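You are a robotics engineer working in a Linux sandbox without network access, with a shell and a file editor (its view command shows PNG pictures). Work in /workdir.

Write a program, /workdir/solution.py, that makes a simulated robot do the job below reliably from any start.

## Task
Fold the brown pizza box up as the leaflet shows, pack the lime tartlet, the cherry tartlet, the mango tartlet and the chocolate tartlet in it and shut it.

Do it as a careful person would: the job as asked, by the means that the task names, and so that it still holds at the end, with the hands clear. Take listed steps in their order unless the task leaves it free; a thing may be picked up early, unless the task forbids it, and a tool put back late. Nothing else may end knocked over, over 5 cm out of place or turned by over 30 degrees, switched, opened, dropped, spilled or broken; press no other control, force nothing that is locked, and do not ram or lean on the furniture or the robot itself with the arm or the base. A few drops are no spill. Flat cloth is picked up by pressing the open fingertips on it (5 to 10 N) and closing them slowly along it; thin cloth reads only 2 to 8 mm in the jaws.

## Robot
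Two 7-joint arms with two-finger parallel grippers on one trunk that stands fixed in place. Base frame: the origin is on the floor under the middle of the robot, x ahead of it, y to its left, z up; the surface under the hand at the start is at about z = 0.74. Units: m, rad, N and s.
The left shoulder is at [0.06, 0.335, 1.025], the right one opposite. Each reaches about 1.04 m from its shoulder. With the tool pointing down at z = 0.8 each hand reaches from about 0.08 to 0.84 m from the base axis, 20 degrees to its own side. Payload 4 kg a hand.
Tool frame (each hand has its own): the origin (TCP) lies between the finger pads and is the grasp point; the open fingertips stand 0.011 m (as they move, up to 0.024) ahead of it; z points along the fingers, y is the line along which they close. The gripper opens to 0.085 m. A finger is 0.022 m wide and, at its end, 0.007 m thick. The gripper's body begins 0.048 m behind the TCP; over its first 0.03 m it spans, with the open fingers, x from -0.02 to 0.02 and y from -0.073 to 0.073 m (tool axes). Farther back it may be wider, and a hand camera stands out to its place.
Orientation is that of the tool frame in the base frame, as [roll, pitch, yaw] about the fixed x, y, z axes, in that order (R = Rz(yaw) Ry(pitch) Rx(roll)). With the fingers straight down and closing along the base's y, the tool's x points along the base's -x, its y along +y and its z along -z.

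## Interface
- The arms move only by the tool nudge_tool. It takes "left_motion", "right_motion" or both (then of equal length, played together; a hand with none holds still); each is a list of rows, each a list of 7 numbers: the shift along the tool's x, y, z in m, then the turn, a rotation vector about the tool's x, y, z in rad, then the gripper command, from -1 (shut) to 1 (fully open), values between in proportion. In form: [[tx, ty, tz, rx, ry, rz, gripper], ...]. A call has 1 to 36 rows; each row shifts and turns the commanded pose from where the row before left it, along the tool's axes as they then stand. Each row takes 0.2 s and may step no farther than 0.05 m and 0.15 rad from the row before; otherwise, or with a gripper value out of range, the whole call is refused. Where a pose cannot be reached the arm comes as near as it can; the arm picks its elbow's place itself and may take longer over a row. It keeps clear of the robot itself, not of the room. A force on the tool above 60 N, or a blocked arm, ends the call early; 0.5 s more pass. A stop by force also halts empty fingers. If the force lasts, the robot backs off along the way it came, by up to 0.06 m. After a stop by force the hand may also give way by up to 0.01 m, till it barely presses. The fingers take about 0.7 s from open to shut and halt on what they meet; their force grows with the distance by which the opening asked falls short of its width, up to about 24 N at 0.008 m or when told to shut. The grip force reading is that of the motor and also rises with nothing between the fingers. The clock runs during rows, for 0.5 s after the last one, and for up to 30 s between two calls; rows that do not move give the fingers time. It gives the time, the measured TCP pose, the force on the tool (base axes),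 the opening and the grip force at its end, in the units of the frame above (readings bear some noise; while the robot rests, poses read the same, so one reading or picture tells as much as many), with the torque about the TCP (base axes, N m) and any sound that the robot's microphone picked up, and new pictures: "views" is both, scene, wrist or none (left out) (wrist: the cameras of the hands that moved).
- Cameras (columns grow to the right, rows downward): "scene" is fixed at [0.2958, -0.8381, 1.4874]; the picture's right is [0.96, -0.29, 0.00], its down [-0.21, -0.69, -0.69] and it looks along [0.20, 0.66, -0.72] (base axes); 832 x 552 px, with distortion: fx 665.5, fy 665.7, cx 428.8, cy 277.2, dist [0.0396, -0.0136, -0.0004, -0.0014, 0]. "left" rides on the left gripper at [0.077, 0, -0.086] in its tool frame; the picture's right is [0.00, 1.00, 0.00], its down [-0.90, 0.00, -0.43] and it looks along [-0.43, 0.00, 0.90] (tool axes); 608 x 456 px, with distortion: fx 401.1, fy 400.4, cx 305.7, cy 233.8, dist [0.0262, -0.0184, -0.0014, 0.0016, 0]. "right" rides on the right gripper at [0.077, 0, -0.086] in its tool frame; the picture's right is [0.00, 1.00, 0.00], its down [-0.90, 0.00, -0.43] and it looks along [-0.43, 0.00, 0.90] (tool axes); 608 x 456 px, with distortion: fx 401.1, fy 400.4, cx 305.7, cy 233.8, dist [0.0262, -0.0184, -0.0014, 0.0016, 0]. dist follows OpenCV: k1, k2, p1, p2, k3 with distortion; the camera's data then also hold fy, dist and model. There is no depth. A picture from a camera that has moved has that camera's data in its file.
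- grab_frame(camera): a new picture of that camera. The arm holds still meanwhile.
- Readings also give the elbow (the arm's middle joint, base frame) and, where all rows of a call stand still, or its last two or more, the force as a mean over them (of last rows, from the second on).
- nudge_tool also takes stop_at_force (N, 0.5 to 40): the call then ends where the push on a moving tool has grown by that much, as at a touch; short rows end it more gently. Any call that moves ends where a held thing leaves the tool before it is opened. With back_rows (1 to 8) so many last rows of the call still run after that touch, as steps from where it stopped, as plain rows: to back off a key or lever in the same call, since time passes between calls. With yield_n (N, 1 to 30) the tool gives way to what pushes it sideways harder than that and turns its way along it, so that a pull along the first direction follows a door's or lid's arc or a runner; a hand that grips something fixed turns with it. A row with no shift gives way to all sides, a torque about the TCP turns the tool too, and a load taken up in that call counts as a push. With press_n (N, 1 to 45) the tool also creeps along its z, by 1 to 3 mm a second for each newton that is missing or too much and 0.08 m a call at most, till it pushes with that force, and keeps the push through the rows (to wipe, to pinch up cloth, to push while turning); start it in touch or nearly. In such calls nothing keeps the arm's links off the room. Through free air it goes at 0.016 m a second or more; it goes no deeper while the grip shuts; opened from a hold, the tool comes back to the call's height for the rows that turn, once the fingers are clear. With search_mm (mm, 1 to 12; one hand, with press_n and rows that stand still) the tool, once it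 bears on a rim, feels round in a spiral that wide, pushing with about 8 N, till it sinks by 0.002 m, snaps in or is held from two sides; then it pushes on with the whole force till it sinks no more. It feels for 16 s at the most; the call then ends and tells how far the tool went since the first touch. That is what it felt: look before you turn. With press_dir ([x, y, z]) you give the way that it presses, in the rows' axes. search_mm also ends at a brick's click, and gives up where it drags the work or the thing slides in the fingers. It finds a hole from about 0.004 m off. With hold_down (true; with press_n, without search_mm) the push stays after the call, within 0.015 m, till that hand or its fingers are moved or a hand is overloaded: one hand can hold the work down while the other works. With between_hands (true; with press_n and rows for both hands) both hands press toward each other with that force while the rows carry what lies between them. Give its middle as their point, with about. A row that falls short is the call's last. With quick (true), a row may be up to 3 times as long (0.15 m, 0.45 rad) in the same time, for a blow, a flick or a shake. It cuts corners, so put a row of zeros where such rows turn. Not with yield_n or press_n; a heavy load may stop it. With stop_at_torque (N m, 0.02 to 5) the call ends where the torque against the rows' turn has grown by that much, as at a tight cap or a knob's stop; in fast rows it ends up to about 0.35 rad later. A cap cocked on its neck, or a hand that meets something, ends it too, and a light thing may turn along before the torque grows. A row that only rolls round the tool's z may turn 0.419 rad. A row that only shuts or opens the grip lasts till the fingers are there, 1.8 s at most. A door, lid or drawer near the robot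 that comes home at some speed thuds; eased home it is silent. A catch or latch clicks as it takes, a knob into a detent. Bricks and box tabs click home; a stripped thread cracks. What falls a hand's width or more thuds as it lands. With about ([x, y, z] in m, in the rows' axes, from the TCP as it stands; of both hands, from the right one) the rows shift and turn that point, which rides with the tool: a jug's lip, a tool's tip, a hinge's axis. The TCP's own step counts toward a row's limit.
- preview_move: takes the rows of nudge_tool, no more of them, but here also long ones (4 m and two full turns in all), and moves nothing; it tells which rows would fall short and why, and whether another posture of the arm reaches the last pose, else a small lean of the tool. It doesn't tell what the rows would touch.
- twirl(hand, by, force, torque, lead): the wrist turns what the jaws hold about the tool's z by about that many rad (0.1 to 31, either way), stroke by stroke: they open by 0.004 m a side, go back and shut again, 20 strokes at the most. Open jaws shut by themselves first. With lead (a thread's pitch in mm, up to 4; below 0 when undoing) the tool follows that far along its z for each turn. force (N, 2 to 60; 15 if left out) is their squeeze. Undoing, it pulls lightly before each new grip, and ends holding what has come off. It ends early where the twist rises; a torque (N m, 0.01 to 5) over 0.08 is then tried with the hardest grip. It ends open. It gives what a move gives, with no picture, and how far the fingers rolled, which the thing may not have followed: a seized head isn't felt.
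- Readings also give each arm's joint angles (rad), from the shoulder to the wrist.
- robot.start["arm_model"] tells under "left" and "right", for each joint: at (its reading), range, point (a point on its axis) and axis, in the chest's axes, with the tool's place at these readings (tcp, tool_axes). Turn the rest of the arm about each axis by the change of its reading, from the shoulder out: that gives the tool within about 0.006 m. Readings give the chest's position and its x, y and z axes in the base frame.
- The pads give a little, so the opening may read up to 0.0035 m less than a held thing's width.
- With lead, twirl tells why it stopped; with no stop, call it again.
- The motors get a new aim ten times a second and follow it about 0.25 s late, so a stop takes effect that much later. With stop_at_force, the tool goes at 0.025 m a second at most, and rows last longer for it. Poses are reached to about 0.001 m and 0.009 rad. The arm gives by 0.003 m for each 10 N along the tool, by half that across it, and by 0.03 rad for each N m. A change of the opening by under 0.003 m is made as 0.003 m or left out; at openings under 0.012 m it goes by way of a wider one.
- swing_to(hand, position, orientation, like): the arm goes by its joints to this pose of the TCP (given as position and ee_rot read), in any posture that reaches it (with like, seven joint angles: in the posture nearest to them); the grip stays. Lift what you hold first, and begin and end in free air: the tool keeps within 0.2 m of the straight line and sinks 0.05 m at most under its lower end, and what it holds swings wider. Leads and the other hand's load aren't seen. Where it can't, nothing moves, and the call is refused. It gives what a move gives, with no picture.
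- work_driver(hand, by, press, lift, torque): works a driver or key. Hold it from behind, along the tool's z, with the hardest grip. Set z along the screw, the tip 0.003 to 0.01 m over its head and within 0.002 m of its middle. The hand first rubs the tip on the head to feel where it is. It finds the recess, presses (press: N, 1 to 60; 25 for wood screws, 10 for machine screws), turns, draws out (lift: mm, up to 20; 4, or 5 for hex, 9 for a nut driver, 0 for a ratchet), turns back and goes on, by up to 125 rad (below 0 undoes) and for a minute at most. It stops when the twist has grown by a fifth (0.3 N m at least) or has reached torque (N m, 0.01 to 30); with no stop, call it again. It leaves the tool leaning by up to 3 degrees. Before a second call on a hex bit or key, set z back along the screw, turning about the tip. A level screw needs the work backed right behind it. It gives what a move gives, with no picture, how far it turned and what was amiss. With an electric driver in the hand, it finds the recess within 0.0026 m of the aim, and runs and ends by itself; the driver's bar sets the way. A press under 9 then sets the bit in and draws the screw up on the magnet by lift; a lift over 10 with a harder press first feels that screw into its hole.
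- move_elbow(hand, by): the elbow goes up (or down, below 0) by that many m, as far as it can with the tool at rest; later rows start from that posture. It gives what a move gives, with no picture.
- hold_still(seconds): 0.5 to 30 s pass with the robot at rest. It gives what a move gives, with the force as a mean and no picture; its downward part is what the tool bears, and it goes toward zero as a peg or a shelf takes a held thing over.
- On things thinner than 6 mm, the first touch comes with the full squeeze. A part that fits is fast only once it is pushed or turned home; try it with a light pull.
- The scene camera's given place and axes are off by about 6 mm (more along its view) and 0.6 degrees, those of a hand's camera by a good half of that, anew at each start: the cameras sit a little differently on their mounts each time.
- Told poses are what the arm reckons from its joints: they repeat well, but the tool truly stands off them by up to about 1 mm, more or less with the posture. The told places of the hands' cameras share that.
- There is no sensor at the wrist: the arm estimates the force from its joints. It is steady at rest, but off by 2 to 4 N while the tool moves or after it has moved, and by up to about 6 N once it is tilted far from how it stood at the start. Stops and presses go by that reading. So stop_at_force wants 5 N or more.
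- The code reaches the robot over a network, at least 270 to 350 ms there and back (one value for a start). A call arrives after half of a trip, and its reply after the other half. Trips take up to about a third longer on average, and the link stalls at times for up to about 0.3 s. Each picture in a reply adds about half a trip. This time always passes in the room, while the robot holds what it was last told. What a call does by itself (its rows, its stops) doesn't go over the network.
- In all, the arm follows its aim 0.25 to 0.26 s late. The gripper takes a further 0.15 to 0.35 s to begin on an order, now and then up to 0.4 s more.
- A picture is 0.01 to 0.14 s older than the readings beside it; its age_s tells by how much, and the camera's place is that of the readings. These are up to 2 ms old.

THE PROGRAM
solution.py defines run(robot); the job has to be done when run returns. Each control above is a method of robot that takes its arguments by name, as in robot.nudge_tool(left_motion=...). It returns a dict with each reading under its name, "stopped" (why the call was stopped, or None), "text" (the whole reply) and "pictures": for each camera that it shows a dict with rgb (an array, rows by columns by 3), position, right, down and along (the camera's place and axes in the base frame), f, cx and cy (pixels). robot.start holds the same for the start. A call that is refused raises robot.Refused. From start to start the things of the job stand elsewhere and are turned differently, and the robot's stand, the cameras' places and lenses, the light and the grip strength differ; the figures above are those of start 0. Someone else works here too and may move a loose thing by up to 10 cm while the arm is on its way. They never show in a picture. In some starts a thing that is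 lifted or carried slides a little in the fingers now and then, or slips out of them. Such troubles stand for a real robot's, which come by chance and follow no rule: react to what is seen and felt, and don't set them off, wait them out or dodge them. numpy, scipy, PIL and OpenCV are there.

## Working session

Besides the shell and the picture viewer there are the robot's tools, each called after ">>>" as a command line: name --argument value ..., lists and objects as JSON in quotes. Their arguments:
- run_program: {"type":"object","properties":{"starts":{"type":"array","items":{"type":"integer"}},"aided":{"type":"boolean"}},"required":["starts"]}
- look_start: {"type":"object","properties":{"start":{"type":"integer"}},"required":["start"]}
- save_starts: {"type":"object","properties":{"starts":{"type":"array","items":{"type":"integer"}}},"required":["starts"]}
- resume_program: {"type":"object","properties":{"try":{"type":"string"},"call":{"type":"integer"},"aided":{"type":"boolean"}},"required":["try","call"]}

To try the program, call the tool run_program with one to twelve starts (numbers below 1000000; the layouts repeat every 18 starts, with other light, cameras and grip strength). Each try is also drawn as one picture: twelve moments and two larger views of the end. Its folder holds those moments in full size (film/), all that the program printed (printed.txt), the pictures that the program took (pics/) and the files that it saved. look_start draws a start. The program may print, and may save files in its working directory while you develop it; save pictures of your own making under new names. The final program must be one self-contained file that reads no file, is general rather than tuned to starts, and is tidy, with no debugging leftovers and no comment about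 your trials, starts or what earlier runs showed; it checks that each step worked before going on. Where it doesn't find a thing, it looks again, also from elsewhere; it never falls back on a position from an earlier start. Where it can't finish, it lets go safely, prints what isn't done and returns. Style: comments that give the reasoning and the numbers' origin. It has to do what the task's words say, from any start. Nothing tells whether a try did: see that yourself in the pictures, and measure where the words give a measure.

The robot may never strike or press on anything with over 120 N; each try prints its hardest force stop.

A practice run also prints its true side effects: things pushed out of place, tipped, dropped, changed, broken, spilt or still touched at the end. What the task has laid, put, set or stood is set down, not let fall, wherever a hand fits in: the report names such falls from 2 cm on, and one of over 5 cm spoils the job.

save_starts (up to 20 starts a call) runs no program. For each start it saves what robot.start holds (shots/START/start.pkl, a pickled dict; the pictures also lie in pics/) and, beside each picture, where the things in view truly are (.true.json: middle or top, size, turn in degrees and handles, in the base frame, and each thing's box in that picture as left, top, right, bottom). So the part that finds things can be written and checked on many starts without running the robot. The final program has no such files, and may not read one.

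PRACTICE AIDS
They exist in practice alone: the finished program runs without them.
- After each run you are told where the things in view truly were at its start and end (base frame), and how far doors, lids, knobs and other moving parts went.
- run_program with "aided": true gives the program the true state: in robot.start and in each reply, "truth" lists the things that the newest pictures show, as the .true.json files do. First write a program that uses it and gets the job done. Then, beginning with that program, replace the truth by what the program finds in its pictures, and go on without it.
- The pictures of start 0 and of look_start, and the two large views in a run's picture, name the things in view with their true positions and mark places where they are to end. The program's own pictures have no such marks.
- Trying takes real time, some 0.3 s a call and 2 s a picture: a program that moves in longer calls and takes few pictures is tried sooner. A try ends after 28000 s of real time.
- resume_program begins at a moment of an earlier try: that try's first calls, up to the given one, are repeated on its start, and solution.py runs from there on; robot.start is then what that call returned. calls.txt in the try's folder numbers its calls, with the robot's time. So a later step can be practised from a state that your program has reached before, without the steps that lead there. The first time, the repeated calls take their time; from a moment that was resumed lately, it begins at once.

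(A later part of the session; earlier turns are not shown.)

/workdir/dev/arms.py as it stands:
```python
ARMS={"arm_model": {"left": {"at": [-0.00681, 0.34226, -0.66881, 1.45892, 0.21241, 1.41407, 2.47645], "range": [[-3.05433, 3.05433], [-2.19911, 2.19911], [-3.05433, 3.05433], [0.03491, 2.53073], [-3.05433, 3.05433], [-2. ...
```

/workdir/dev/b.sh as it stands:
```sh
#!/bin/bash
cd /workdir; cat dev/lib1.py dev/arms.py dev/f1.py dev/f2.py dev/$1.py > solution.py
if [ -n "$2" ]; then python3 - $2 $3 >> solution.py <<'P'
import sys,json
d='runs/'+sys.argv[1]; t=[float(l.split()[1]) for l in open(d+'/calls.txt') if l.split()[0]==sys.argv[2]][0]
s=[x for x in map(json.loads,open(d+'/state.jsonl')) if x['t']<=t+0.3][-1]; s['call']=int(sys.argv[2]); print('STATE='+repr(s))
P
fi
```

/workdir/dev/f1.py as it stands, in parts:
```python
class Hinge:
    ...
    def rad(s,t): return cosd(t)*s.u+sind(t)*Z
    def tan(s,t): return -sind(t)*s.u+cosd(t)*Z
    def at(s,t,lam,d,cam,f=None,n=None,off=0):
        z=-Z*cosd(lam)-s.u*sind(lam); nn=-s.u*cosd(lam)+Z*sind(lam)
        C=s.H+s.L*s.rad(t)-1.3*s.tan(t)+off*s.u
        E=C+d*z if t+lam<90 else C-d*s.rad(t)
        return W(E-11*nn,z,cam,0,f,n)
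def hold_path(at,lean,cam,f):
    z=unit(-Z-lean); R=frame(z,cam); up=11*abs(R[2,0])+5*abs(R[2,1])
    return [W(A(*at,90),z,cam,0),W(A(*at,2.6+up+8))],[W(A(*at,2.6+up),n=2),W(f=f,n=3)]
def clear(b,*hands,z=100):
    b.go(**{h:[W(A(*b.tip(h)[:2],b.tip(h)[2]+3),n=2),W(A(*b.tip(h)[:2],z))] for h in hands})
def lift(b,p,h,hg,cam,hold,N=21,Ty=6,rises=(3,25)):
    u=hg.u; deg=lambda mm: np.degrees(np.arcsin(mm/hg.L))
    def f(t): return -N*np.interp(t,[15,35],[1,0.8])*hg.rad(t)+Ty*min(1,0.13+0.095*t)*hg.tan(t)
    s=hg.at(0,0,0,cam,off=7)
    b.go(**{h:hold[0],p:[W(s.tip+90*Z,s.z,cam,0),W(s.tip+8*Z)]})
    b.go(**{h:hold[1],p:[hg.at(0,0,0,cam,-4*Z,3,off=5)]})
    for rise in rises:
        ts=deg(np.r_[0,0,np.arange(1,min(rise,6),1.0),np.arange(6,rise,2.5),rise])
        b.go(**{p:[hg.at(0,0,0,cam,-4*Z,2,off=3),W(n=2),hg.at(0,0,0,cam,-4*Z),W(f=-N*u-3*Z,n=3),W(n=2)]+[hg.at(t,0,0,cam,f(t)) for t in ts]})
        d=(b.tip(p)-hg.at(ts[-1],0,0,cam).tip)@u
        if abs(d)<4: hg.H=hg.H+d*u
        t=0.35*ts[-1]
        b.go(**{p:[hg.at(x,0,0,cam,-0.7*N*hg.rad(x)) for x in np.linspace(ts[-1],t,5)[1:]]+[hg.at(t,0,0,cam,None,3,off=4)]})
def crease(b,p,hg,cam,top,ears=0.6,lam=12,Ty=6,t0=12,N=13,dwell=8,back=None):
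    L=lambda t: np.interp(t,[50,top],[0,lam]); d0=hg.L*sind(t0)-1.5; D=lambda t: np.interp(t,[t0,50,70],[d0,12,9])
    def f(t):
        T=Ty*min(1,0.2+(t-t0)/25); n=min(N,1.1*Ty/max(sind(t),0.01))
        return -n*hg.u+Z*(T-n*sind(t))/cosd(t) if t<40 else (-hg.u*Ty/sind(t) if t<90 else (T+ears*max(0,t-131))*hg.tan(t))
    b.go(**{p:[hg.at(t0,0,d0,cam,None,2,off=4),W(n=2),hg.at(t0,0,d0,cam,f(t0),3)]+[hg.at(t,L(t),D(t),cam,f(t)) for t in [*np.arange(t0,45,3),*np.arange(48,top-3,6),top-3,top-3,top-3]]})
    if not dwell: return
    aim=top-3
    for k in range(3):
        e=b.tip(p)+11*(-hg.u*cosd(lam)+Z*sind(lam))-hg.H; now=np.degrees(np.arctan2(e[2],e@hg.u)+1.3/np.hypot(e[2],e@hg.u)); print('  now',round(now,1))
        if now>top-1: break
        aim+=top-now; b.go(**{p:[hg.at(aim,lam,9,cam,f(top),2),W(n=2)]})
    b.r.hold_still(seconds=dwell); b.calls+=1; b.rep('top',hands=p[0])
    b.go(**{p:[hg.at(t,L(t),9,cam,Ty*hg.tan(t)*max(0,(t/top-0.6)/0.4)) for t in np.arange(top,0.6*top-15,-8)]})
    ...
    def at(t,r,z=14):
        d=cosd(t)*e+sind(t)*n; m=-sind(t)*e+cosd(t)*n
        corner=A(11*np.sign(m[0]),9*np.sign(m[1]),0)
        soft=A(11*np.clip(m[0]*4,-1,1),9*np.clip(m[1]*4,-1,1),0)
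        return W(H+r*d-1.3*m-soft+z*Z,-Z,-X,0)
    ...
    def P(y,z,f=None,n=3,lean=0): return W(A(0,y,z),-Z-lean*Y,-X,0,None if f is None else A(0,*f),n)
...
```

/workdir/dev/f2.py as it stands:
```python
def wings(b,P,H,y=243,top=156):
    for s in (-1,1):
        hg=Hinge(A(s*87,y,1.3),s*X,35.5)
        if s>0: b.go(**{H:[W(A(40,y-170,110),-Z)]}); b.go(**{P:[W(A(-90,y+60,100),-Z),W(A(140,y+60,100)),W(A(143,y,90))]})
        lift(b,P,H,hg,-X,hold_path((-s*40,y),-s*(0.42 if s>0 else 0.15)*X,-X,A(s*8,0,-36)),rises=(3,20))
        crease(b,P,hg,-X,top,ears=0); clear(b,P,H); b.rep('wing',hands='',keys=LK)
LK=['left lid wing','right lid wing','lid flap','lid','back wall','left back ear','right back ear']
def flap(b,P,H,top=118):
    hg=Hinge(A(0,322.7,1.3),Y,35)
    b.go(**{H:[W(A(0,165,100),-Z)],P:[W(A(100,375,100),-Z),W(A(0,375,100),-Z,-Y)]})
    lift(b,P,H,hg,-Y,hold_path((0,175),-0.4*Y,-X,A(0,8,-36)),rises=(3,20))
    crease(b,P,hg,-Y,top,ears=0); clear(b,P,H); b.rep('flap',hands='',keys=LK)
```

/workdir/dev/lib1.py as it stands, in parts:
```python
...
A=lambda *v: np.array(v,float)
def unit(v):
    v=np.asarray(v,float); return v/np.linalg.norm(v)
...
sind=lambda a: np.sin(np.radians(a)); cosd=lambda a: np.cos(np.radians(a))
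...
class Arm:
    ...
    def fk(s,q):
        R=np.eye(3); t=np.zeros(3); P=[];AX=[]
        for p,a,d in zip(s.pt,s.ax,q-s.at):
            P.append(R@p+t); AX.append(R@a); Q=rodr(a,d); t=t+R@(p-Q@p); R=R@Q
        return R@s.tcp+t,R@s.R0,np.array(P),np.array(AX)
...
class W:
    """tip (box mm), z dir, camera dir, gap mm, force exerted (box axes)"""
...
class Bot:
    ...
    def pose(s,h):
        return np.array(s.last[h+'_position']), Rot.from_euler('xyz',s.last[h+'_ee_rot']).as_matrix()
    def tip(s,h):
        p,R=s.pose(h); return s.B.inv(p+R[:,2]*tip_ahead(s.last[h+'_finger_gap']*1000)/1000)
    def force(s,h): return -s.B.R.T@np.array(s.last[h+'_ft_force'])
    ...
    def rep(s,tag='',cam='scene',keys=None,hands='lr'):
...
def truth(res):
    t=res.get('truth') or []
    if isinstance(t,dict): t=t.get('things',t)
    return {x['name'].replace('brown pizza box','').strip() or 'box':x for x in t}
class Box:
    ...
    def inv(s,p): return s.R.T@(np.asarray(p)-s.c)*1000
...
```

View /workdir/runs/045_start1/film.png

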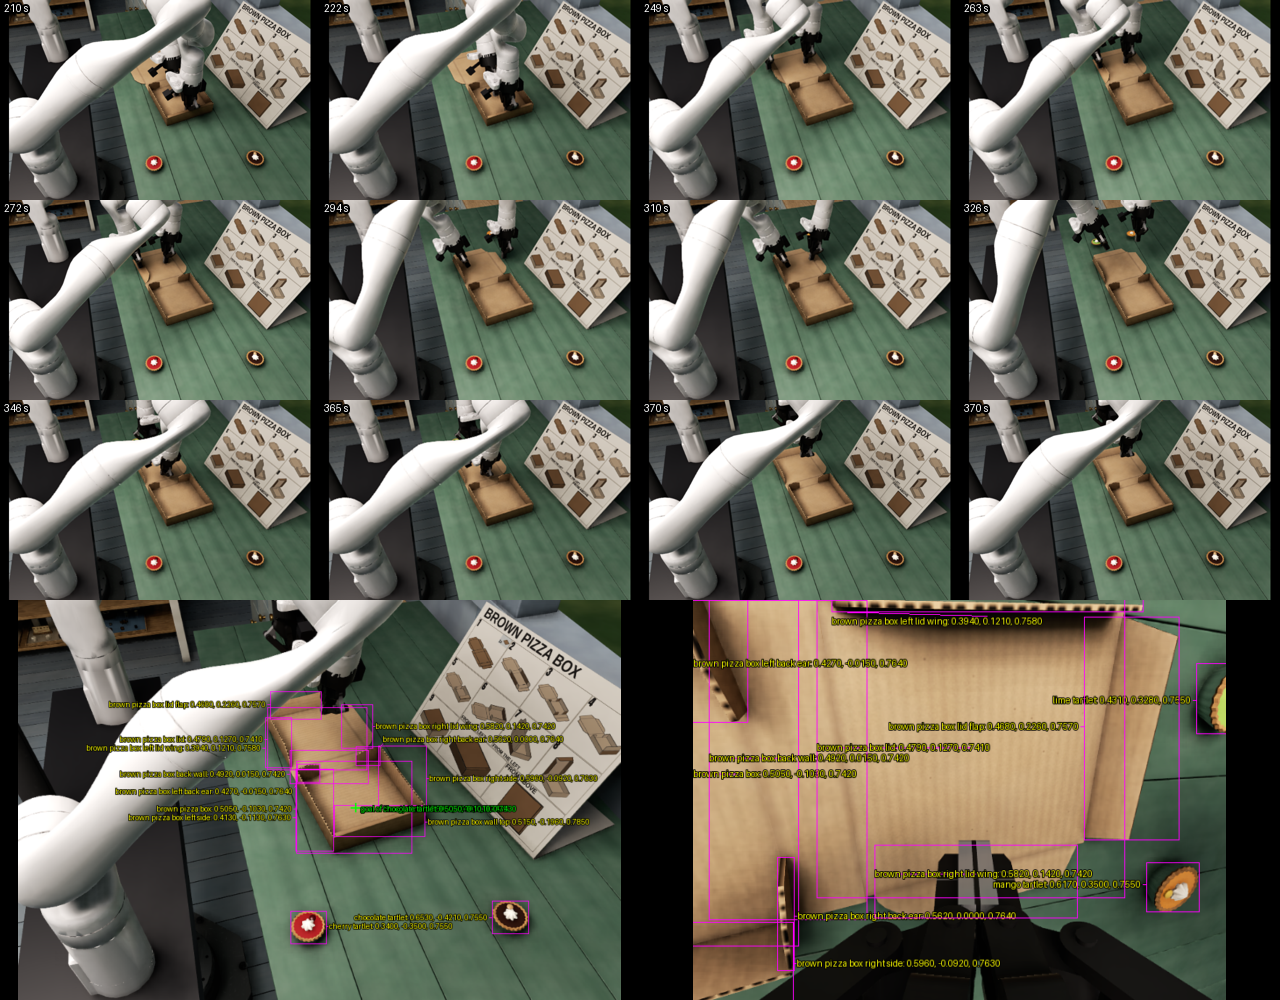

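```bash
cd /workdir; cat > dev/tips.py <<'E'
import sys,json,numpy as np
exec(open('/workdir/dev/lib1.py').read()); exec(open('/workdir/dev/arms.py').read())
d='runs/'+sys.argv[1]; a,z=int(sys.argv[2]),int(sys.argv[3])
calls={round(float(l.split()[1]),1):int(l.split()[0]) for l in open(d+'/calls.txt') if l.split()[0].isdigit()}
arm={h:Arm(ARMS,h) for h in('left','right')}
for s in map(json.loads,open(d+'/state.jsonl')):
    c=calls[min(calls,key=lambda t:abs(t-s['t']))]
    if a<=c<=z:
        B=Box({'box':s['box']}); o=f'{c}'
        for h in arm:
            p,R,_,_=arm[h].fk(np.array(s['q'][h])); cp,cR=map(np.array,s['cmd'][h])
            o+=f" |{h[0]} fk{B.inv(p+R[:,2]*0.0238)} cmd{B.inv(cp+cR[:,2]*0.0238)}"
        print(o)
E
python3 dev/tips.py 045_start1 80 104
```

```text
80 |l fk[-140.1  243.5  109.4] cmd[-140.  243.  110.] |r fk[ 40.3 148.2 109.7] cmd[ 40. 150. 110.]
81 |l fk[-140.7  243.6    7.8] cmd[-140.5  243.     8. ] |r fk[ 40.4 240.9  12.5] cmd[ 40.  243.   12.2]
82 |l fk[-140.6  244.1   -0.1] cmd[-139.   243.4   -1.7] |r fk[ 41.2 241.2   3.7] cmd[ 26.7 239.3 -25.6]
83 |l fk[-134.9  243.7    1.7] cmd[-119.6  239.5    6.3] |r fk[ 41.6 241.7   3.6] cmd[ 26.7 239.3 -25.6]
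84 |l fk[-139.8  243.3    1.1] cmd[-139.7  243.     1.1] |r fk[ 41.2 241.2   3.7] cmd[ 26.7 239.3 -25.6]
85 |l fk[-129.8  243.1   17.8] cmd[-119.6  240.8   20.4] |r fk[ 41.6 241.7   3.6] cmd[ 26.7 239.3 -25.6]
86 |l fk[-141.   243.7    6.8] cmd[-139.3  243.     7.4] |r fk[ 41.2 241.2   3.7] cmd[ 26.7 239.3 -25.6]
87 |l fk[-78.6 242.7  12.9] cmd[-76.5 243.1  11.7] |r fk[ 41.6 241.7   3.6] cmd[ 26.7 239.3 -25.6]
88 |l fk[-76.8 242.6  11.9] cmd[-76.  243.2  10.3] |r fk[ 41.2 241.2   3.7] cmd[ 26.7 239.3 -25.6]
89 |l fk[-76.8 243.4  10.6] cmd[-75.8 243.5   8.9] |r fk[ 41.2 241.2   3.7] cmd[ 26.7 239.3 -25.6]
92 |l fk[-105.5  244.    25.9] cmd[-104.7  243.    26.8] |r fk[ 41.  241.4   3.9] cmd[ 26.7 239.3 -25.6]
93 |l fk[-107.1  243.6   99.5] cmd[-105.5  243.6  100. ] |r fk[ 40.  239.7 100.4] cmd[ 40.9 241.2 100. ]
95 |l fk[-107.1  243.6   99.5] cmd[-105.5  243.6  100. ] |r fk[ 38.8  72.2 110.6] cmd[ 40.  73. 110.]
96 |l fk[142.5 243.7  89.4] cmd[143. 243.  90.] |r fk[ 39.9  71.4 110.7] cmd[ 40.  73. 110.]
97 |l fk[140.2 243.8   7.8] cmd[140.5 243.    8. ] |r fk[-40.8 241.3  14.6] cmd[-40.  243.   14.9]
98 |l fk[138.5 243.   -0.3] cmd[137.5 243.5  -2.8] |r fk[-39.4 241.    6.2] cmd[-40.4 233.8 -17.8]
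99 |l fk[128.4 243.3   1. ] cmd[117.6 240.9  -1.3] |r fk[-40.1 241.2   6.4] cmd[-40.4 233.8 -17.8]
100 |l fk[136.9 243.8   0.2] cmd[137.5 243.    1.1] |r fk[-39.4 241.    6.2] cmd[-40.4 233.8 -17.8]
101 |l fk[111.2 242.5  11.9] cmd[113.5 242.1  12.5] |r fk[-39.4 241.    6.2] cmd[-40.4 233.8 -17.8]
102 |l fk[136.3 243.8   6.8] cmd[137.  243.    7.4] |r fk[-39.4 241.    6.2] cmd[-40.4 233.8 -17.8]
103 |l fk[ 70.5 243.9   8.8] cmd[ 71.8 243.4   9.2] |r fk[-39.4 241.    6.2] cmd[-40.4 233.8 -17.8]
104 |l fk[ 70.1 244.7   8. ] cmd[ 71.3 243.4   7.9] |r fk[-39.4 241.    6.2] cmd[-40.4 233.8 -17.8]
```

```bash
cd /workdir
cat > dev/e22.py <<'E'
def main(robot):
    b=Bot(robot); P='left'; H='right'; hg=Hinge(A(87-2.4,243,1.3),X,35.5); u=hg.u; cam=-X; N=21; Ty=6
    deg=lambda mm: np.degrees(np.arcsin(mm/hg.L))
    def f(t): return -N*np.interp(t,[15,35],[1,0.8])*hg.rad(t)+Ty*min(1,0.13+0.095*t)*hg.tan(t)
    def go(tag,w):
        r=b.go(**{P:w},views='wrist'); z=b.B.R.T@b.pose(P)[1][:,2]; T=truth(r)
        print(tag,b.tip(P),'F',b.force(P),'lean out %.1f'%np.degrees(-z@u),'wing',T.get('right lid wing',{}).get('now'),'H',b.tip(H))
    go('table',[hg.at(0,0,0,cam,-4*Z,2,off=3),W(n=2)])
    go('push',[hg.at(0,0,0,cam,-4*Z),W(f=-N*u-3*Z,n=3),W(n=2)])
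    for mm in (0,1,2,3,4,5,6,8,10): t=deg(mm); go(mm,[hg.at(t,0,0,cam,f(t))])
E
dev/b.sh e22 045_start1 98
```

```text
(no output)
```

>>> resume_program --try "045_start1" --call 98 --aided true

```text
start 1: the program ran to its end; ended at 303 s after 11 calls; force stops 0; side effects: pie box lid is still touched; pie box right dust is still touched; picture: runs/046_start1/film.png
truly, at the start (base frame, m): brown pizza box middle [0.507, -0.097, 0.741], turned 6.0 degrees; lime tartlet middle [0.431, 0.328, 0.755], turned 153.0 degrees; brown pizza box inside top [0.507, -0.095, 0.743], turned 6.0 degrees; cherry tartlet middle [0.34, -0.35, 0.755], turned 63.0 degrees; mango tartlet middle [0.617, 0.35, 0.755], turned -73.0 degrees; chocolate tartlet middle [0.653, -0.421, 0.755], turned 80.0 degrees; brown pizza box front wall middle [0.52, -0.215, 0.741], turned to -0.0 degrees (shut 90.0, open 0.0); brown pizza box wall top middle [0.522, -0.239, 0.741], turned to 0.0 degrees (shut 90.0, open 0.0); brown pizza box inner wall middle [0.525, -0.264, 0.741], turned to 0.0 degrees (shut 90.0, open 0.0); brown pizza box left front ear middle [0.407, -0.228, 0.741], turned to -0.0 degrees (shut 90.0, open 0.0); brown pizza box right front ear middle [0.632, -0.205, 0.741], turned to -0.0 degrees (shut 90.0, open 0.0); brown pizza box left side middle [0.395, -0.109, 0.741], turned to 0.0 degrees (shut 90.0, open 0.0); brown pizza box right side middle [0.62, -0.085, 0.741], turned to 0.0 degrees (shut 90.0, open 0.0); brown pizza box lid middle [0.483, 0.133, 0.741], turned to 0.0 degrees (shut 90.0, open 0.0); brown pizza box left lid wing middle [0.38, 0.125, 0.741], turned to 0.0 degrees (shut 90.0, open 0.0); brown pizza box lid flap middle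 [0.472, 0.241, 0.741], turned to 0.0 degrees (shut 90.0, open 0.0)
truly, at the end (base frame, m): brown pizza box middle [0.505, -0.101, 0.742], turned 6.0 degrees; brown pizza box inside top [0.505, -0.1, 0.743], turned 6.0 degrees; cherry tartlet middle [0.34, -0.35, 0.755], turned 63.0 degrees; mango tartlet middle [0.617, 0.35, 0.755], turned -73.0 degrees; chocolate tartlet middle [0.653, -0.421, 0.755], turned 80.0 degrees; brown pizza box right lid wing middle [0.582, 0.143, 0.745], turned to 12.9 degrees (shut 90.0, open 0.0); brown pizza box left lid wing middle [0.394, 0.122, 0.758], turned to 93.7 degrees (shut 90.0, open 0.0); brown pizza box lid middle [0.479, 0.129, 0.741], turned to 0.2 degrees (shut 90.0, open 0.0); brown pizza box lid flap middle [0.467, 0.237, 0.741], turned to 0.3 degrees (shut 90.0, open 0.0); brown pizza box back wall middle [0.492, 0.016, 0.741], turned to -0.2 degrees (shut 90.0, open 0.0); brown pizza box left back ear middle [0.427, -0.013, 0.763], turned to 83.0 degrees (shut 90.0, open 0.0); brown pizza box right back ear middle [0.562, 0.001, 0.764], turned to 83.8 degrees (shut 90.0, open 0.0); brown pizza box left side middle [0.413, -0.111, 0.763], turned to 88.6 degrees (shut 90.0, open 0.0); brown pizza box right side middle [0.596, -0.091, 0.763], turned to 88.6 degrees (shut 90.0, open 0.0); box leaflet middle [0.819, -0.1, 0.873], turned -81.0 degrees; brown pizza box inner wall middle [0.515, -0.19, 0.765], turned to 98.0 degrees (shut 90.0, open 0.0)
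truly, parts that move: brown pizza box front wall turns from 90 (shut) to 0 (open) degrees: -0 at the start, -0 to 89.4 on the way, 89.4 at the end; brown pizza box wall top turns from 90 (shut) to 0 (open) degrees: 0 at the start, 0 to 81 on the way, 80.9 at the end; brown pizza box inner wall turns from 90 (shut) to 0 (open) degrees: 0 at the start, 0 to 98 on the way, 98 at the end; brown pizza box left front ear turns from 90 (shut) to 0 (open) degrees: -0 at the start, -0 to 89.5 on the way, 89.5 at the end; brown pizza box right front ear turns from 90 (shut) to 0 (open) degrees: -0 at the start, -0 to 89.5 on the way, 89.5 at the end; brown pizza box left side turns from 90 (shut) to 0 (open) degrees: 0 at the start, 0 to 88.7 on the way, 88.6 at the end; brown pizza box right side turns from 90 (shut) to 0 (open) degrees: 0 at the start, 0 to 88.7 on the way, 88.6 at the end; brown pizza box lid turns from 90 (shut) to 0 (open) degrees: 0 at the start, -0.2 to 0.2 on the way, 0.2 at the end
table [133.7 243.8  -0.6] F [-2.2 -1.4 -3.3] lean out -0.1 wing 0.4 H [-40.1 241.4   6.1]
push [128.9 244.   -0.4] F [-19.4   0.3  -3.6] lean out 0.1 wing 0.3 H [-40.1 241.3   6.1]
0 [128.8 244.   -0.4] F [-19.3   1.    0.9] lean out 0.3 wing 0.5 H [-40.2 241.3   6. ]
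1 [128.7 244.    0. ] F [-19.7  -0.1   1.5] lean out 0.2 wing 1.1 H [-40.2 241.3   6. ]
2 [128.4 243.7   1.2] F [-19.6   1.7   3.7] lean out 0.2 wing 3.0 H [-40.3 241.3   6. ]
3 [128.3 243.9   2.1] F [-19.8   1.    2.6] lean out 0.2 wing 4.6 H [-40.3 241.3   6. ]
4 [128.1 243.9   2.9] F [-19.7  -0.4   1.6] lean out 0.2 wing 5.8 H [-40.4 241.3   6. ]
5 [128.  243.9   3.9] F [-19.5  -0.5   1.1] lean out 0.2 wing 7.3 H [-40.5 241.3   6. ]
6 [127.8 243.9   4.7] F [-20.1   0.1   0.9] lean out 0.2 wing 8.6 H [-40.5 241.3   6. ]
8 [127.6 243.9   6.1] F [-20.5  -1.9   3.5] lean out 0.2 wing 10.9 H [-40.6 241.3   6. ]
10 [127.3 244.1   7. ] F [-21.2  -0.7   0.8] lean out 0.2 wing 12.9 H [-40.6 241.3   6. ]
```

```bash
cd /workdir
python3 - <<'E'
s=open('dev/f1.py').read()
a=s.index("    for rise in rises:"); z=s.index("def crease")
s=s[:a]+'''    for rise in rises:
        b.go(**{p:[hg.at(0,0,0,cam,-4*Z,2,off=3),W(n=2),hg.at(0,0,0,cam,-4*Z),W(f=-N*u-3*Z,n=3),W(n=2)]})
        d=(b.tip(p)-hg.at(0,0,0,cam).tip)@u; hg.H=hg.H+d*u; print('  edge',round(d,1),b.force(p))
        ts=deg(np.r_[0,0,np.arange(1,min(rise,6),1.0),np.arange(6,rise,2.0),rise])
        b.go(**{p:[hg.at(0,0,0,cam,-N*u-3*Z,2)]+[hg.at(t,0,0,cam,f(t)) for t in ts]}); print('  up',b.tip(p),b.force(p))
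        t=0.35*ts[-1]
        b.go(**{p:[hg.at(x,0,0,cam,-0.7*N*hg.rad(x)) for x in np.linspace(ts[-1],t,5)[1:]]+[hg.at(t,0,0,cam,None,3,off=4)]})
'''+s[z:]
open('dev/f1.py','w').write(s)
E
cat > dev/e23.py <<'E'
def main(robot):
    b=Bot(robot); P='left'; H='right'; h=b.tip(H)
    hg=Hinge(A(87-3,243,1.3),X,35.5)
    lift(b,P,H,hg,-X,([W(n=1)],[W(A(-40,241,6.5),unit(-Z+0.42*X),-X,0,A(10,0,-36),2)]),rises=(20,))
    crease(b,P,hg,-X,156,ears=0); clear(b,P,H); b.rep('wing',hands='',keys=LK)
    flap(b,P,H,top=112)
E
dev/b.sh e23 045_start1 98
```

```text
(no output)
```

>>> resume_program --try "045_start1" --call 98 --aided true

```text
start 1: the program ran to its end; ended at 373 s after 28 calls; force stops 0; side effects: none; picture: runs/047_start1/film.png
truly, at the start (base frame, m): brown pizza box middle [0.507, -0.097, 0.741], turned 6.0 degrees; lime tartlet middle [0.431, 0.328, 0.755], turned 153.0 degrees; brown pizza box inside top [0.507, -0.095, 0.743], turned 6.0 degrees; cherry tartlet middle [0.34, -0.35, 0.755], turned 63.0 degrees; mango tartlet middle [0.617, 0.35, 0.755], turned -73.0 degrees; chocolate tartlet middle [0.653, -0.421, 0.755], turned 80.0 degrees; brown pizza box front wall middle [0.52, -0.215, 0.741], turned to -0.0 degrees (shut 90.0, open 0.0); brown pizza box wall top middle [0.522, -0.239, 0.741], turned to 0.0 degrees (shut 90.0, open 0.0); brown pizza box inner wall middle [0.525, -0.264, 0.741], turned to 0.0 degrees (shut 90.0, open 0.0); brown pizza box left front ear middle [0.407, -0.228, 0.741], turned to -0.0 degrees (shut 90.0, open 0.0); brown pizza box right front ear middle [0.632, -0.205, 0.741], turned to -0.0 degrees (shut 90.0, open 0.0); brown pizza box left side middle [0.395, -0.109, 0.741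], turned to 0.0 degrees (shut 90.0, open 0.0); brown pizza box right side middle [0.62, -0.085, 0.741], turned to 0.0 degrees (shut 90.0, open 0.0); brown pizza box lid middle [0.483, 0.133, 0.741], turned to 0.0 degrees (shut 90.0, open 0.0); brown pizza box left lid wing middle [0.38, 0.125, 0.741], turned to 0.0 degrees (shut 90.0, open 0.0); brown pizza box lid flap middle [0.472, 0.241, 0.741], turned to 0.0 degrees (shut 90.0, open 0.0)
truly, at the end (base frame, m): brown pizza box middle [0.505, -0.103, 0.742], turned 6.0 degrees; lime tartlet middle [0.431, 0.328, 0.755], turned 153.0 degrees; brown pizza box inside top [0.505, -0.102, 0.743], turned 6.0 degrees; cherry tartlet middle [0.34, -0.35, 0.755], turned 63.0 degrees; mango tartlet middle [0.617, 0.35, 0.755], turned -73.0 degrees; chocolate tartlet middle [0.653, -0.421, 0.755], turned 80.0 degrees; brown pizza box lid flap middle [0.468, 0.224, 0.757], turned to 66.8 degrees (shut 90.0, open 0.0); brown pizza box back wall middle [0.491, 0.014, 0.742], turned to -0.1 degrees (shut 90.0, open 0.0); brown pizza box lid middle [0.479, 0.127, 0.741], turned to 0.1 degrees (shut 90.0, open 0.0); brown pizza box right back ear middle [0.561, 0.0, 0.764], turned to 83.8 degrees (shut 90.0, open 0.0); brown pizza box left back ear middle [0.426, -0.015, 0.764], turned to 82.9 degrees (shut 90.0, open 0.0); brown pizza box right lid wing middle [0.563, 0.139, 0.758], turned to 94.5 degrees (shut 90.0, open 0.0); brown pizza box left lid wing middle [0.393, 0.12, 0.758], turned to 93.6 degrees (shut 90.0, open 0.0); brown pizza box right side middle [0.596, -0.093, 0.763], turned to 88.6 degrees (shut 90.0, open 0.0); brown pizza box left side middle [0.413, -0.114, 0.763], turned to 88.6 degrees (shut 90.0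, open 0.0); brown pizza box wall top middle [0.515, -0.196, 0.785], turned to 80.8 degrees (shut 90.0, open 0.0)
truly, parts that move: brown pizza box front wall turns from 90 (shut) to 0 (open) degrees: -0 at the start, -0 to -0 on the way, -0 at the end; brown pizza box wall top turns from 90 (shut) to 0 (open) degrees: 0 at the start, 0 to 80.9 on the way, 80.8 at the end; brown pizza box inner wall turns from 90 (shut) to 0 (open) degrees: 0 at the start, 0 to 98.1 on the way, 98.1 at the end; brown pizza box left front ear turns from 90 (shut) to 0 (open) degrees: -0 at the start, -0 to -0 on the way, -0 at the end; brown pizza box right front ear turns from 90 (shut) to 0 (open) degrees: -0 at the start, -0 to -0 on the way, -0 at the end; brown pizza box left side turns from 90 (shut) to 0 (open) degrees: 0 at the start, 0 to 88.6 on the way, 88.6 at the end; brown pizza box right side turns from 90 (shut) to 0 (open) degrees: 0 at the start, 0 to 88.6 on the way, 88.6 at the end; brown pizza box lid turns from 90 (shut) to 0 (open) degrees: 0 at the start, 0 to 0.2 on the way, 0.1 at the end
  edge -1.7 [-23.7   0.9  -3. ]
  up [122.1 244.2  18.4] [-19.5  -1.   -2.9]
  now 159.0
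[106] top |l [ 67.  243.7  10.4] F[-1.5  2.5 -4.7] rlw=158.4 llw=93.7 lbe=83.0 rbe=83.8 rs=88.6 ls=88.6 iw=98.0 wt=80.9 box[-2.4 -3.8] 6.0
[109] wing rlw=94.6 llw=93.7 lid=0.1 lf=0.3 lbe=83.0 bw=-0.1 rbe=83.8 box[-2.6 -5.8] 6.0
  edge -6.0 [ -1.9 -10.2  -1.7]
  up [ -1.9 362.2   3.1] [  2.2 -20.    2.5]
  edge -0.3 [ -0.3 -17.6  -2.1]
  up [ -1.4 355.4  20. ] [ -0.2 -13.8  -2.5]
  now 110.4
  now 112.7
[122] top |l [ -0.6 318.1  23.8] F[-3.9 -3.2  0.6] lf=113.7 rbe=83.8 lbe=82.9 rlw=94.5 llw=93.6 rs=88.6 ls=88.6 iw=98.1 box[-2.6 -5.8] 6.0
[125] flap lf=66.8 bw=-0.1 lid=0.1 rbe=83.8 lbe=82.9 rlw=94.5 llw=93.6 box[-2.6 -5.8] 6.0
```

```bash
cd /workdir
cat >> dev/f2.py <<'E'
def recrease(b,p,hg,cam,t0,top,lam=12,Ty=5,dwell=8):
    L=lambda t: np.interp(t,[50,top],[0,lam]); s=hg.at(t0,0,9,cam,off=5)
    b.go(**{p:[W(s.tip+60*Z,s.z,cam,0),s]+[hg.at(t,L(t),9,cam,Ty*hg.tan(t)*min(1,(t-t0)/40)) for t in [*np.arange(t0,top,6),top,top,top]]})
    b.r.hold_still(seconds=dwell); b.calls+=1
    b.go(**{p:[hg.at(t,L(t),9,cam,Ty*hg.tan(t)*max(0,(t/top-0.6)/0.4)) for t in np.arange(top,0.6*top-15,-8)]})
def lidpt(bw,ld,u):
    return A(96.8,1.3)+43*A(cosd(bw),sind(bw))+u*A(cosd(bw+ld),sind(bw+ld))+1.3*A(sind(bw+ld),-cosd(bw+ld))
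def lid_up(b,P,H):
    hg=Hinge(A(0,96.8,1.3),Y,227.2)
    b.go(**{H:[W(A(0,-20,110),-Z)],P:[W(A(0,350,100),-Z,-Y)]})
    hp=hold_path((0,-20),-0.35*Y,-X,A(0,3,-25)); s=hg.at(0,0,0,-Y,off=8)
    b.go(**{H:hp[0],P:[W(s.tip+8*Z)]}); b.go(**{H:hp[1],P:[hg.at(0,0,0,-Y,-2*Z,3,off=5),W(n=2),hg.at(0,0,0,-Y,-8*Y-2*Z,3),W(n=2)]}); b.rep('touch',keys=LK,hands=P[0])
    b.go(**{P:[hg.at(t,0,0,-Y,-8*hg.rad(t)+1*hg.tan(t)) for t in (0,.3,.6,1,2,3,5,7,10,13,16,19,22,25,28)]}); b.rep('up',keys=LK,hands=P[0])
    b.go(**{P:[hg.at(t,0,0,-Y,-7*hg.rad(t)) for t in (25,22,19,16,13,10)]+[hg.at(10,0,0,-Y,None,3,off=6)]}); b.rep('down',keys=LK,hands=P[0])
    def at(ph,d):
        bw=min(0.68*ph,90); c=lidpt(bw,ph-bw,183 if ph<90 else 183-d)
        return W(A(0,c[0]+11,c[1]-(d if ph<90 else 0)),-Z,-Y,0,1.2*A(0,-sind(ph),cosd(ph)))
    return at
E
cat > dev/e24.py <<'E'
def main(robot):
    b=Bot(robot); P='left'; H='right'; b.B=Box({'box':{'centre':[0.5051,-0.1028,0.74],'yaw':6.6}})
    hp=hold_path((0,175),-0.4*Y,-X,A(0,4,-25)); b.go(**{H:hp[0]+hp[1]})
    recrease(b,P,Hinge(A(0,322.7,1.3),Y,35),-Y,55,156); clear(b,P,H); b.rep('flap',keys=LK,hands='')
    at=lid_up(b,P,H)
E
dev/b.sh e24 047_start1 125
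```

```text
(no output)
```

>>> resume_program --try "047_start1" --call 125 --aided true

```text
start 1: the program ran to its end; ended at 410 s after 14 calls; force stops 0; side effects: pie box is still touched; picture: runs/048_start1/film.png
truly, at the start (base frame, m): brown pizza box middle [0.507, -0.097, 0.741], turned 6.0 degrees; lime tartlet middle [0.431, 0.328, 0.755], turned 153.0 degrees; brown pizza box inside top [0.507, -0.095, 0.743], turned 6.0 degrees; cherry tartlet middle [0.34, -0.35, 0.755], turned 63.0 degrees; mango tartlet middle [0.617, 0.35, 0.755], turned -73.0 degrees; chocolate tartlet middle [0.653, -0.421, 0.755], turned 80.0 degrees; brown pizza box front wall middle [0.52, -0.215, 0.741], turned to -0.0 degrees (shut 90.0, open 0.0); brown pizza box wall top middle [0.522, -0.239, 0.741], turned to 0.0 degrees (shut 90.0, open 0.0); brown pizza box inner wall middle [0.525, -0.264, 0.741], turned to 0.0 degrees (shut 90.0, open 0.0); brown pizza box left front ear middle [0.407, -0.228, 0.741], turned to -0.0 degrees (shut 90.0, open 0.0); brown pizza box right front ear middle [0.632, -0.205, 0.741], turned to -0.0 degrees (shut 90.0, open 0.0); brown pizza box left side middle [0.395, -0.109, 0.741], turned to 0.0 degrees (shut 90.0, open 0.0); brown pizza box right side middle [0.62, -0.085, 0.741], turned to 0.0 degrees (shut 90.0, open 0.0); brown pizza box lid middle [0.483, 0.133, 0.741], turned to 0.0 degrees (shut 90.0, open 0.0); brown pizza box left lid wing middle [0.38, 0.125, 0.741], turned to 0.0 degrees (shut 90.0, open 0.0); brown pizza box lid flap middle [0.472, 0.241, 0.741], turned to 0.0 degrees (shut 90.0, open 0.0)
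truly, at the end (base frame, m): brown pizza box middle [0.505, -0.103, 0.741], turned 6.0 degrees; lime tartlet middle [0.431, 0.328, 0.755], turned 153.0 degrees; brown pizza box inside top [0.504, -0.102, 0.743], turned 6.0 degrees; cherry tartlet middle [0.34, -0.35, 0.755], turned 63.0 degrees; chocolate tartlet middle [0.653, -0.421, 0.755], turned 80.0 degrees; brown pizza box lid flap middle [0.468, 0.216, 0.759], turned to 93.1 degrees (shut 90.0, open 0.0); brown pizza box inner wall middle [0.515, -0.193, 0.764], turned to 98.1 degrees (shut 90.0, open 0.0); brown pizza box wall top middle [0.515, -0.196, 0.785], turned to 80.8 degrees (shut 90.0, open 0.0); brown pizza box front wall middle [0.515, -0.2, 0.763], turned to 89.4 degrees (shut 90.0, open 0.0); brown pizza box right side middle [0.596, -0.093, 0.763], turned to 88.6 degrees (shut 90.0, open 0.0); brown pizza box left side middle [0.413, -0.114, 0.763], turned to 88.6 degrees (shut 90.0, open 0.0); brown pizza box lid middle [0.478, 0.126, 0.742], turned to -0.1 degrees (shut 90.0, open 0.0); brown pizza box right back ear middle [0.561, 0.0, 0.763], turned to 83.7 degrees (shut 90.0, open 0.0); brown pizza box left lid wing middle [0.393, 0.12, 0.758], turned to 93.6 degrees (shut 90.0, open 0.0); brown pizza box right lid wing middle [0.563, 0.139, 0.758], turned to 94.5 degrees (shut 90.0, open 0.0); brown pizza box back wall middle [0.491, 0.014, 0.741], turned to 0.1 degrees (shut 90.0, open 0.0)
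truly, parts that move: brown pizza box front wall turns from 90 (shut) to 0 (open) degrees: -0 at the start, -0 to 89.4 on the way, 89.4 at the end; brown pizza box wall top turns from 90 (shut) to 0 (open) degrees: 0 at the start, 0 to 80.9 on the way, 80.8 at the end; brown pizza box inner wall turns from 90 (shut) to 0 (open) degrees: 0 at the start, 0 to 98.1 on the way, 98.1 at the end; brown pizza box left front ear turns from 90 (shut) to 0 (open) degrees: -0 at the start, -0 to -0 on the way, -0 at the end; brown pizza box right front ear turns from 90 (shut) to 0 (open) degrees: -0 at the start, -0 to -0 on the way, -0 at the end; brown pizza box left side turns from 90 (shut) to 0 (open) degrees: 0 at the start, 0 to 88.6 on the way, 88.6 at the end; brown pizza box right side turns from 90 (shut) to 0 (open) degrees: 0 at the start, 0 to 88.6 on the way, 88.6 at the end; brown pizza box lid turns from 90 (shut) to 0 (open) degrees: 0 at the start, -0.1 to 15.4 on the way, -0.1 at the end
[130] flap lf=93.1 bw=-0.0 rbe=83.8 lbe=82.9 lid=0.0 rlw=94.5 llw=93.6 box[-1.1 -0.1] 7.0
[134] touch |l [ -1.5 334.2  -0.1] F[ 2.  -4.6 -0.2] lf=93.1 lid=-0.0 llw=93.6 rlw=94.5 rbe=83.8 box[-1.1 -0.1] 7.0
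[136] up |l [ -1.5 305.4 106.8] F[ 1.5 -2.2  1.5] lf=93.1 lid=15.4 llw=93.6 rlw=94.5 rbe=83.8 box[-0.1 -0.2] 7.0
[138] down |l [ -1.  338.4  40.2] F[-0.9 -1.1 -0.2] lf=93.1 lid=-0.1 rbe=83.7 llw=93.6 rlw=94.5 box[-0.1 -0.2] 6.0
```

```bash
cd /workdir; python3 - <<'E'
s=open('dev/f2.py').read()
a=s.index("    b.go(**{P:[hg.at(t,0,0,-Y,-8*hg.rad(t)+1")
s=s[:a]+'''    lid_up2(b,P,H)
def lid_up2(b,P,H):
    def at(ph,d,f=None):
        bw=min(0.62*ph,90) if ph>30 else 0.5*ph+0.12*ph*ph/30; c=lidpt(bw,ph-bw,184.2 if ph<90 else 184-d)
        n=A(0,-sind(ph),cosd(ph)); r=A(0,cosd(ph),sind(ph))
        return W(A(0,c[0]+11,c[1]-(d if ph<90 else 0)),-Z,-Y,0,1.2*n-np.interp(ph,[20,45],[10,0])*unit(r+Y) if f is None else f)
    b.go(**{P:[at(t,0) for t in (0,0,.3,.6,1,2,3,5,7,10,13,16,20,24,28,32,36)]+[at(t,(t-36)*0.7) for t in (40,45,50,55,60,65)]+[at(t,20) for t in range(70,90,6)]}); b.rep('88',keys=LK,hands=P[0])
    b.go(**{P:[at(t,20) for t in range(94,131,6)]}); b.rep('130',keys=LK,hands=P[0])
    b.r.hold_still(seconds=6); b.calls+=1
    b.go(**{P:[at(t,20,0*Z) for t in range(124,50,-8)]}); b.rep('back',keys=LK,hands=P[0])
    t=b.tip(P); b.go(**{P:[W(t+A(0,25,0)),W(t+A(0,25,90))]}); b.rep('rest',keys=LK,hands='')
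def shut(b,P,H):
    def at(ph,u,f=None,n=None):
        bw=min(90,53+(ph-75)*37/50); c=lidpt(bw,ph-bw,u)
        return W(A(0,c[0]+np.interp(ph,[110,140],[12,7]),c[1]-np.interp(ph,[110,140],[3,-2.4])),-Z-0.36*Y,-X,0,220/u*A(0,-sind(ph)-0.3,cosd(ph)) if f is None else A(0,*f),n)
    z=-Z+0.47*Y
    b.go(**{H:[W(b.tip(H)+A(0,0,4),n=3),W(A(0,-40,100)),W(A(0,-99.5,80),z,-X,0),W(A(0,-99.5,45.5),n=4),W(f=A(0,2,-14),n=3)]})
    s=at(62,165)
    b.go(**{P:[W(s.tip+A(0,15,90),-Z,-X),W(s.tip+A(0,15,60),s.z),s]+[at(t,np.interp(t,[110,140],[165,105])) for t in range(70,121,5)]}); b.rep('120',keys=LK)
    b.go(**{P:[at(t,np.interp(t,[110,140],[165,105])) for t in range(125,151,5)]}); b.rep('150',keys=LK,hands=P[0])
    b.go(**{P:[at(t,105,n=2) for t in (155,160,164,167,170,173,176)]}); b.rep('176',keys=LK,hands=P[0])
    b.go(**{P:[at(180,105,(-1,-4),3),W(n=3)]}); b.rep('180',keys=LK,hands=P[0])
    b.r.hold_still(seconds=8); b.calls+=1
    b.go(**{P:[at(t,105,(0,0),2) for t in (178,175,170,165,160,150,140,130)]}); b.rep('off',keys=LK,hands=P[0])
'''
open('dev/f2.py','w').write(s)
E
cat > dev/e25.py <<'E'
def main(robot):
    b=Bot(robot); P='left'; H='right'
    lid_up2(b,P,H); shut(b,P,H)
E
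dev/b.sh e25 048_start1 134
```

```text
(no output)
```

>>> resume_program --try "048_start1" --call 134 --aided true

```text
start 1: the program ran to its end; ended at 411 s after 3 calls; force stops 0; side effects: pie box is still touched; picture: runs/049_start1/film.png
truly, at the start (base frame, m): brown pizza box middle [0.507, -0.097, 0.741], turned 6.0 degrees; lime tartlet middle [0.431, 0.328, 0.755], turned 153.0 degrees; brown pizza box inside top [0.507, -0.095, 0.743], turned 6.0 degrees; cherry tartlet middle [0.34, -0.35, 0.755], turned 63.0 degrees; mango tartlet middle [0.617, 0.35, 0.755], turned -73.0 degrees; chocolate tartlet middle [0.653, -0.421, 0.755], turned 80.0 degrees; brown pizza box front wall middle [0.52, -0.215, 0.741], turned to -0.0 degrees (shut 90.0, open 0.0); brown pizza box wall top middle [0.522, -0.239, 0.741], turned to 0.0 degrees (shut 90.0, open 0.0); brown pizza box inner wall middle [0.525, -0.264, 0.741], turned to 0.0 degrees (shut 90.0, open 0.0); brown pizza box left front ear middle [0.407, -0.228, 0.741], turned to -0.0 degrees (shut 90.0, open 0.0); brown pizza box right front ear middle [0.632, -0.205, 0.741], turned to -0.0 degrees (shut 90.0, open 0.0); brown pizza box left side middle [0.395, -0.109, 0.741], turned to 0.0 degrees (shut 90.0, open 0.0); brown pizza box right side middle [0.62, -0.085, 0.741], turned to 0.0 degrees (shut 90.0, open 0.0); brown pizza box lid middle [0.483, 0.133, 0.741], turned to 0.0 degrees (shut 90.0, open 0.0); brown pizza box left lid wing middle [0.38, 0.125, 0.741], turned to 0.0 degrees (shut 90.0, open 0.0); brown pizza box lid flap middle [0.472, 0.241, 0.741], turned to 0.0 degrees (shut 90.0, open 0.0)
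truly, at the end (base frame, m): brown pizza box middle [0.505, -0.103, 0.741], turned 6.0 degrees; lime tartlet middle [0.431, 0.328, 0.755], turned 153.0 degrees; brown pizza box inside top [0.504, -0.102, 0.743], turned 6.0 degrees; cherry tartlet middle [0.34, -0.35, 0.755], turned 63.0 degrees; mango tartlet middle [0.617, 0.35, 0.755], turned -73.0 degrees; chocolate tartlet middle [0.653, -0.421, 0.755], turned 80.0 degrees; brown pizza box inner wall middle [0.515, -0.192, 0.764], turned to 98.1 degrees (shut 90.0, open 0.0); brown pizza box wall top middle [0.515, -0.196, 0.785], turned to 80.8 degrees (shut 90.0, open 0.0); brown pizza box front wall middle [0.515, -0.2, 0.763], turned to 89.4 degrees (shut 90.0, open 0.0); brown pizza box right side middle [0.596, -0.093, 0.763], turned to 88.6 degrees (shut 90.0, open 0.0); brown pizza box left side middle [0.413, -0.114, 0.763], turned to 88.6 degrees (shut 90.0, open 0.0); brown pizza box right back ear middle [0.561, 0.0, 0.763], turned to 83.7 degrees (shut 90.0, open 0.0); brown pizza box back wall middle [0.491, 0.014, 0.742], turned to 1.6 degrees (shut 90.0, open 0.0); brown pizza box lid middle [0.479, 0.122, 0.771], turned to 16.5 degrees (shut 90.0, open 0.0); brown pizza box left lid wing middle [0.394, 0.11, 0.788], turned to 93.6 degrees (shut 90.0, open 0.0); brown pizza box right lid wing middle [0.564, 0.129, 0.788], turned to 94.5 degrees (shut 90.0, open 0.0)
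truly, parts that move: brown pizza box front wall turns from 90 (shut) to 0 (open) degrees: -0 at the start, -0 to 89.4 on the way, 89.4 at the end; brown pizza box wall top turns from 90 (shut) to 0 (open) degrees: 0 at the start, 0 to 80.8 on the way, 80.8 at the end; brown pizza box inner wall turns from 90 (shut) to 0 (open) degrees: 0 at the start, 0 to 98.1 on the way, 98.1 at the end; brown pizza box left front ear turns from 90 (shut) to 0 (open) degrees: -0 at the start, -0 to -0 on the way, -0 at the end; brown pizza box right front ear turns from 90 (shut) to 0 (open) degrees: -0 at the start, -0 to -0 on the way, -0 at the end; brown pizza box left side turns from 90 (shut) to 0 (open) degrees: 0 at the start, 0 to 88.6 on the way, 88.6 at the end; brown pizza box right side turns from 90 (shut) to 0 (open) degrees: 0 at the start, 0 to 88.6 on the way, 88.6 at the end; brown pizza box lid turns from 90 (shut) to 0 (open) degrees: 0 at the start, 0 to 16.5 on the way, 16.5 at the end
[135] 88 |l [ -0.7 139.4 200.2] F[-0.4  1.4  0.5] lbe=82.9 bw=1.6 lid=16.5 rlw=94.5 llw=93.6 box[-0.1 -0.2] 6.0
  !! left hand out of reach, approached as far as the arm can: row 7 (row 7: the arm would meet the other arm; short by 0.016 m and 0.0 rad)
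quit
```

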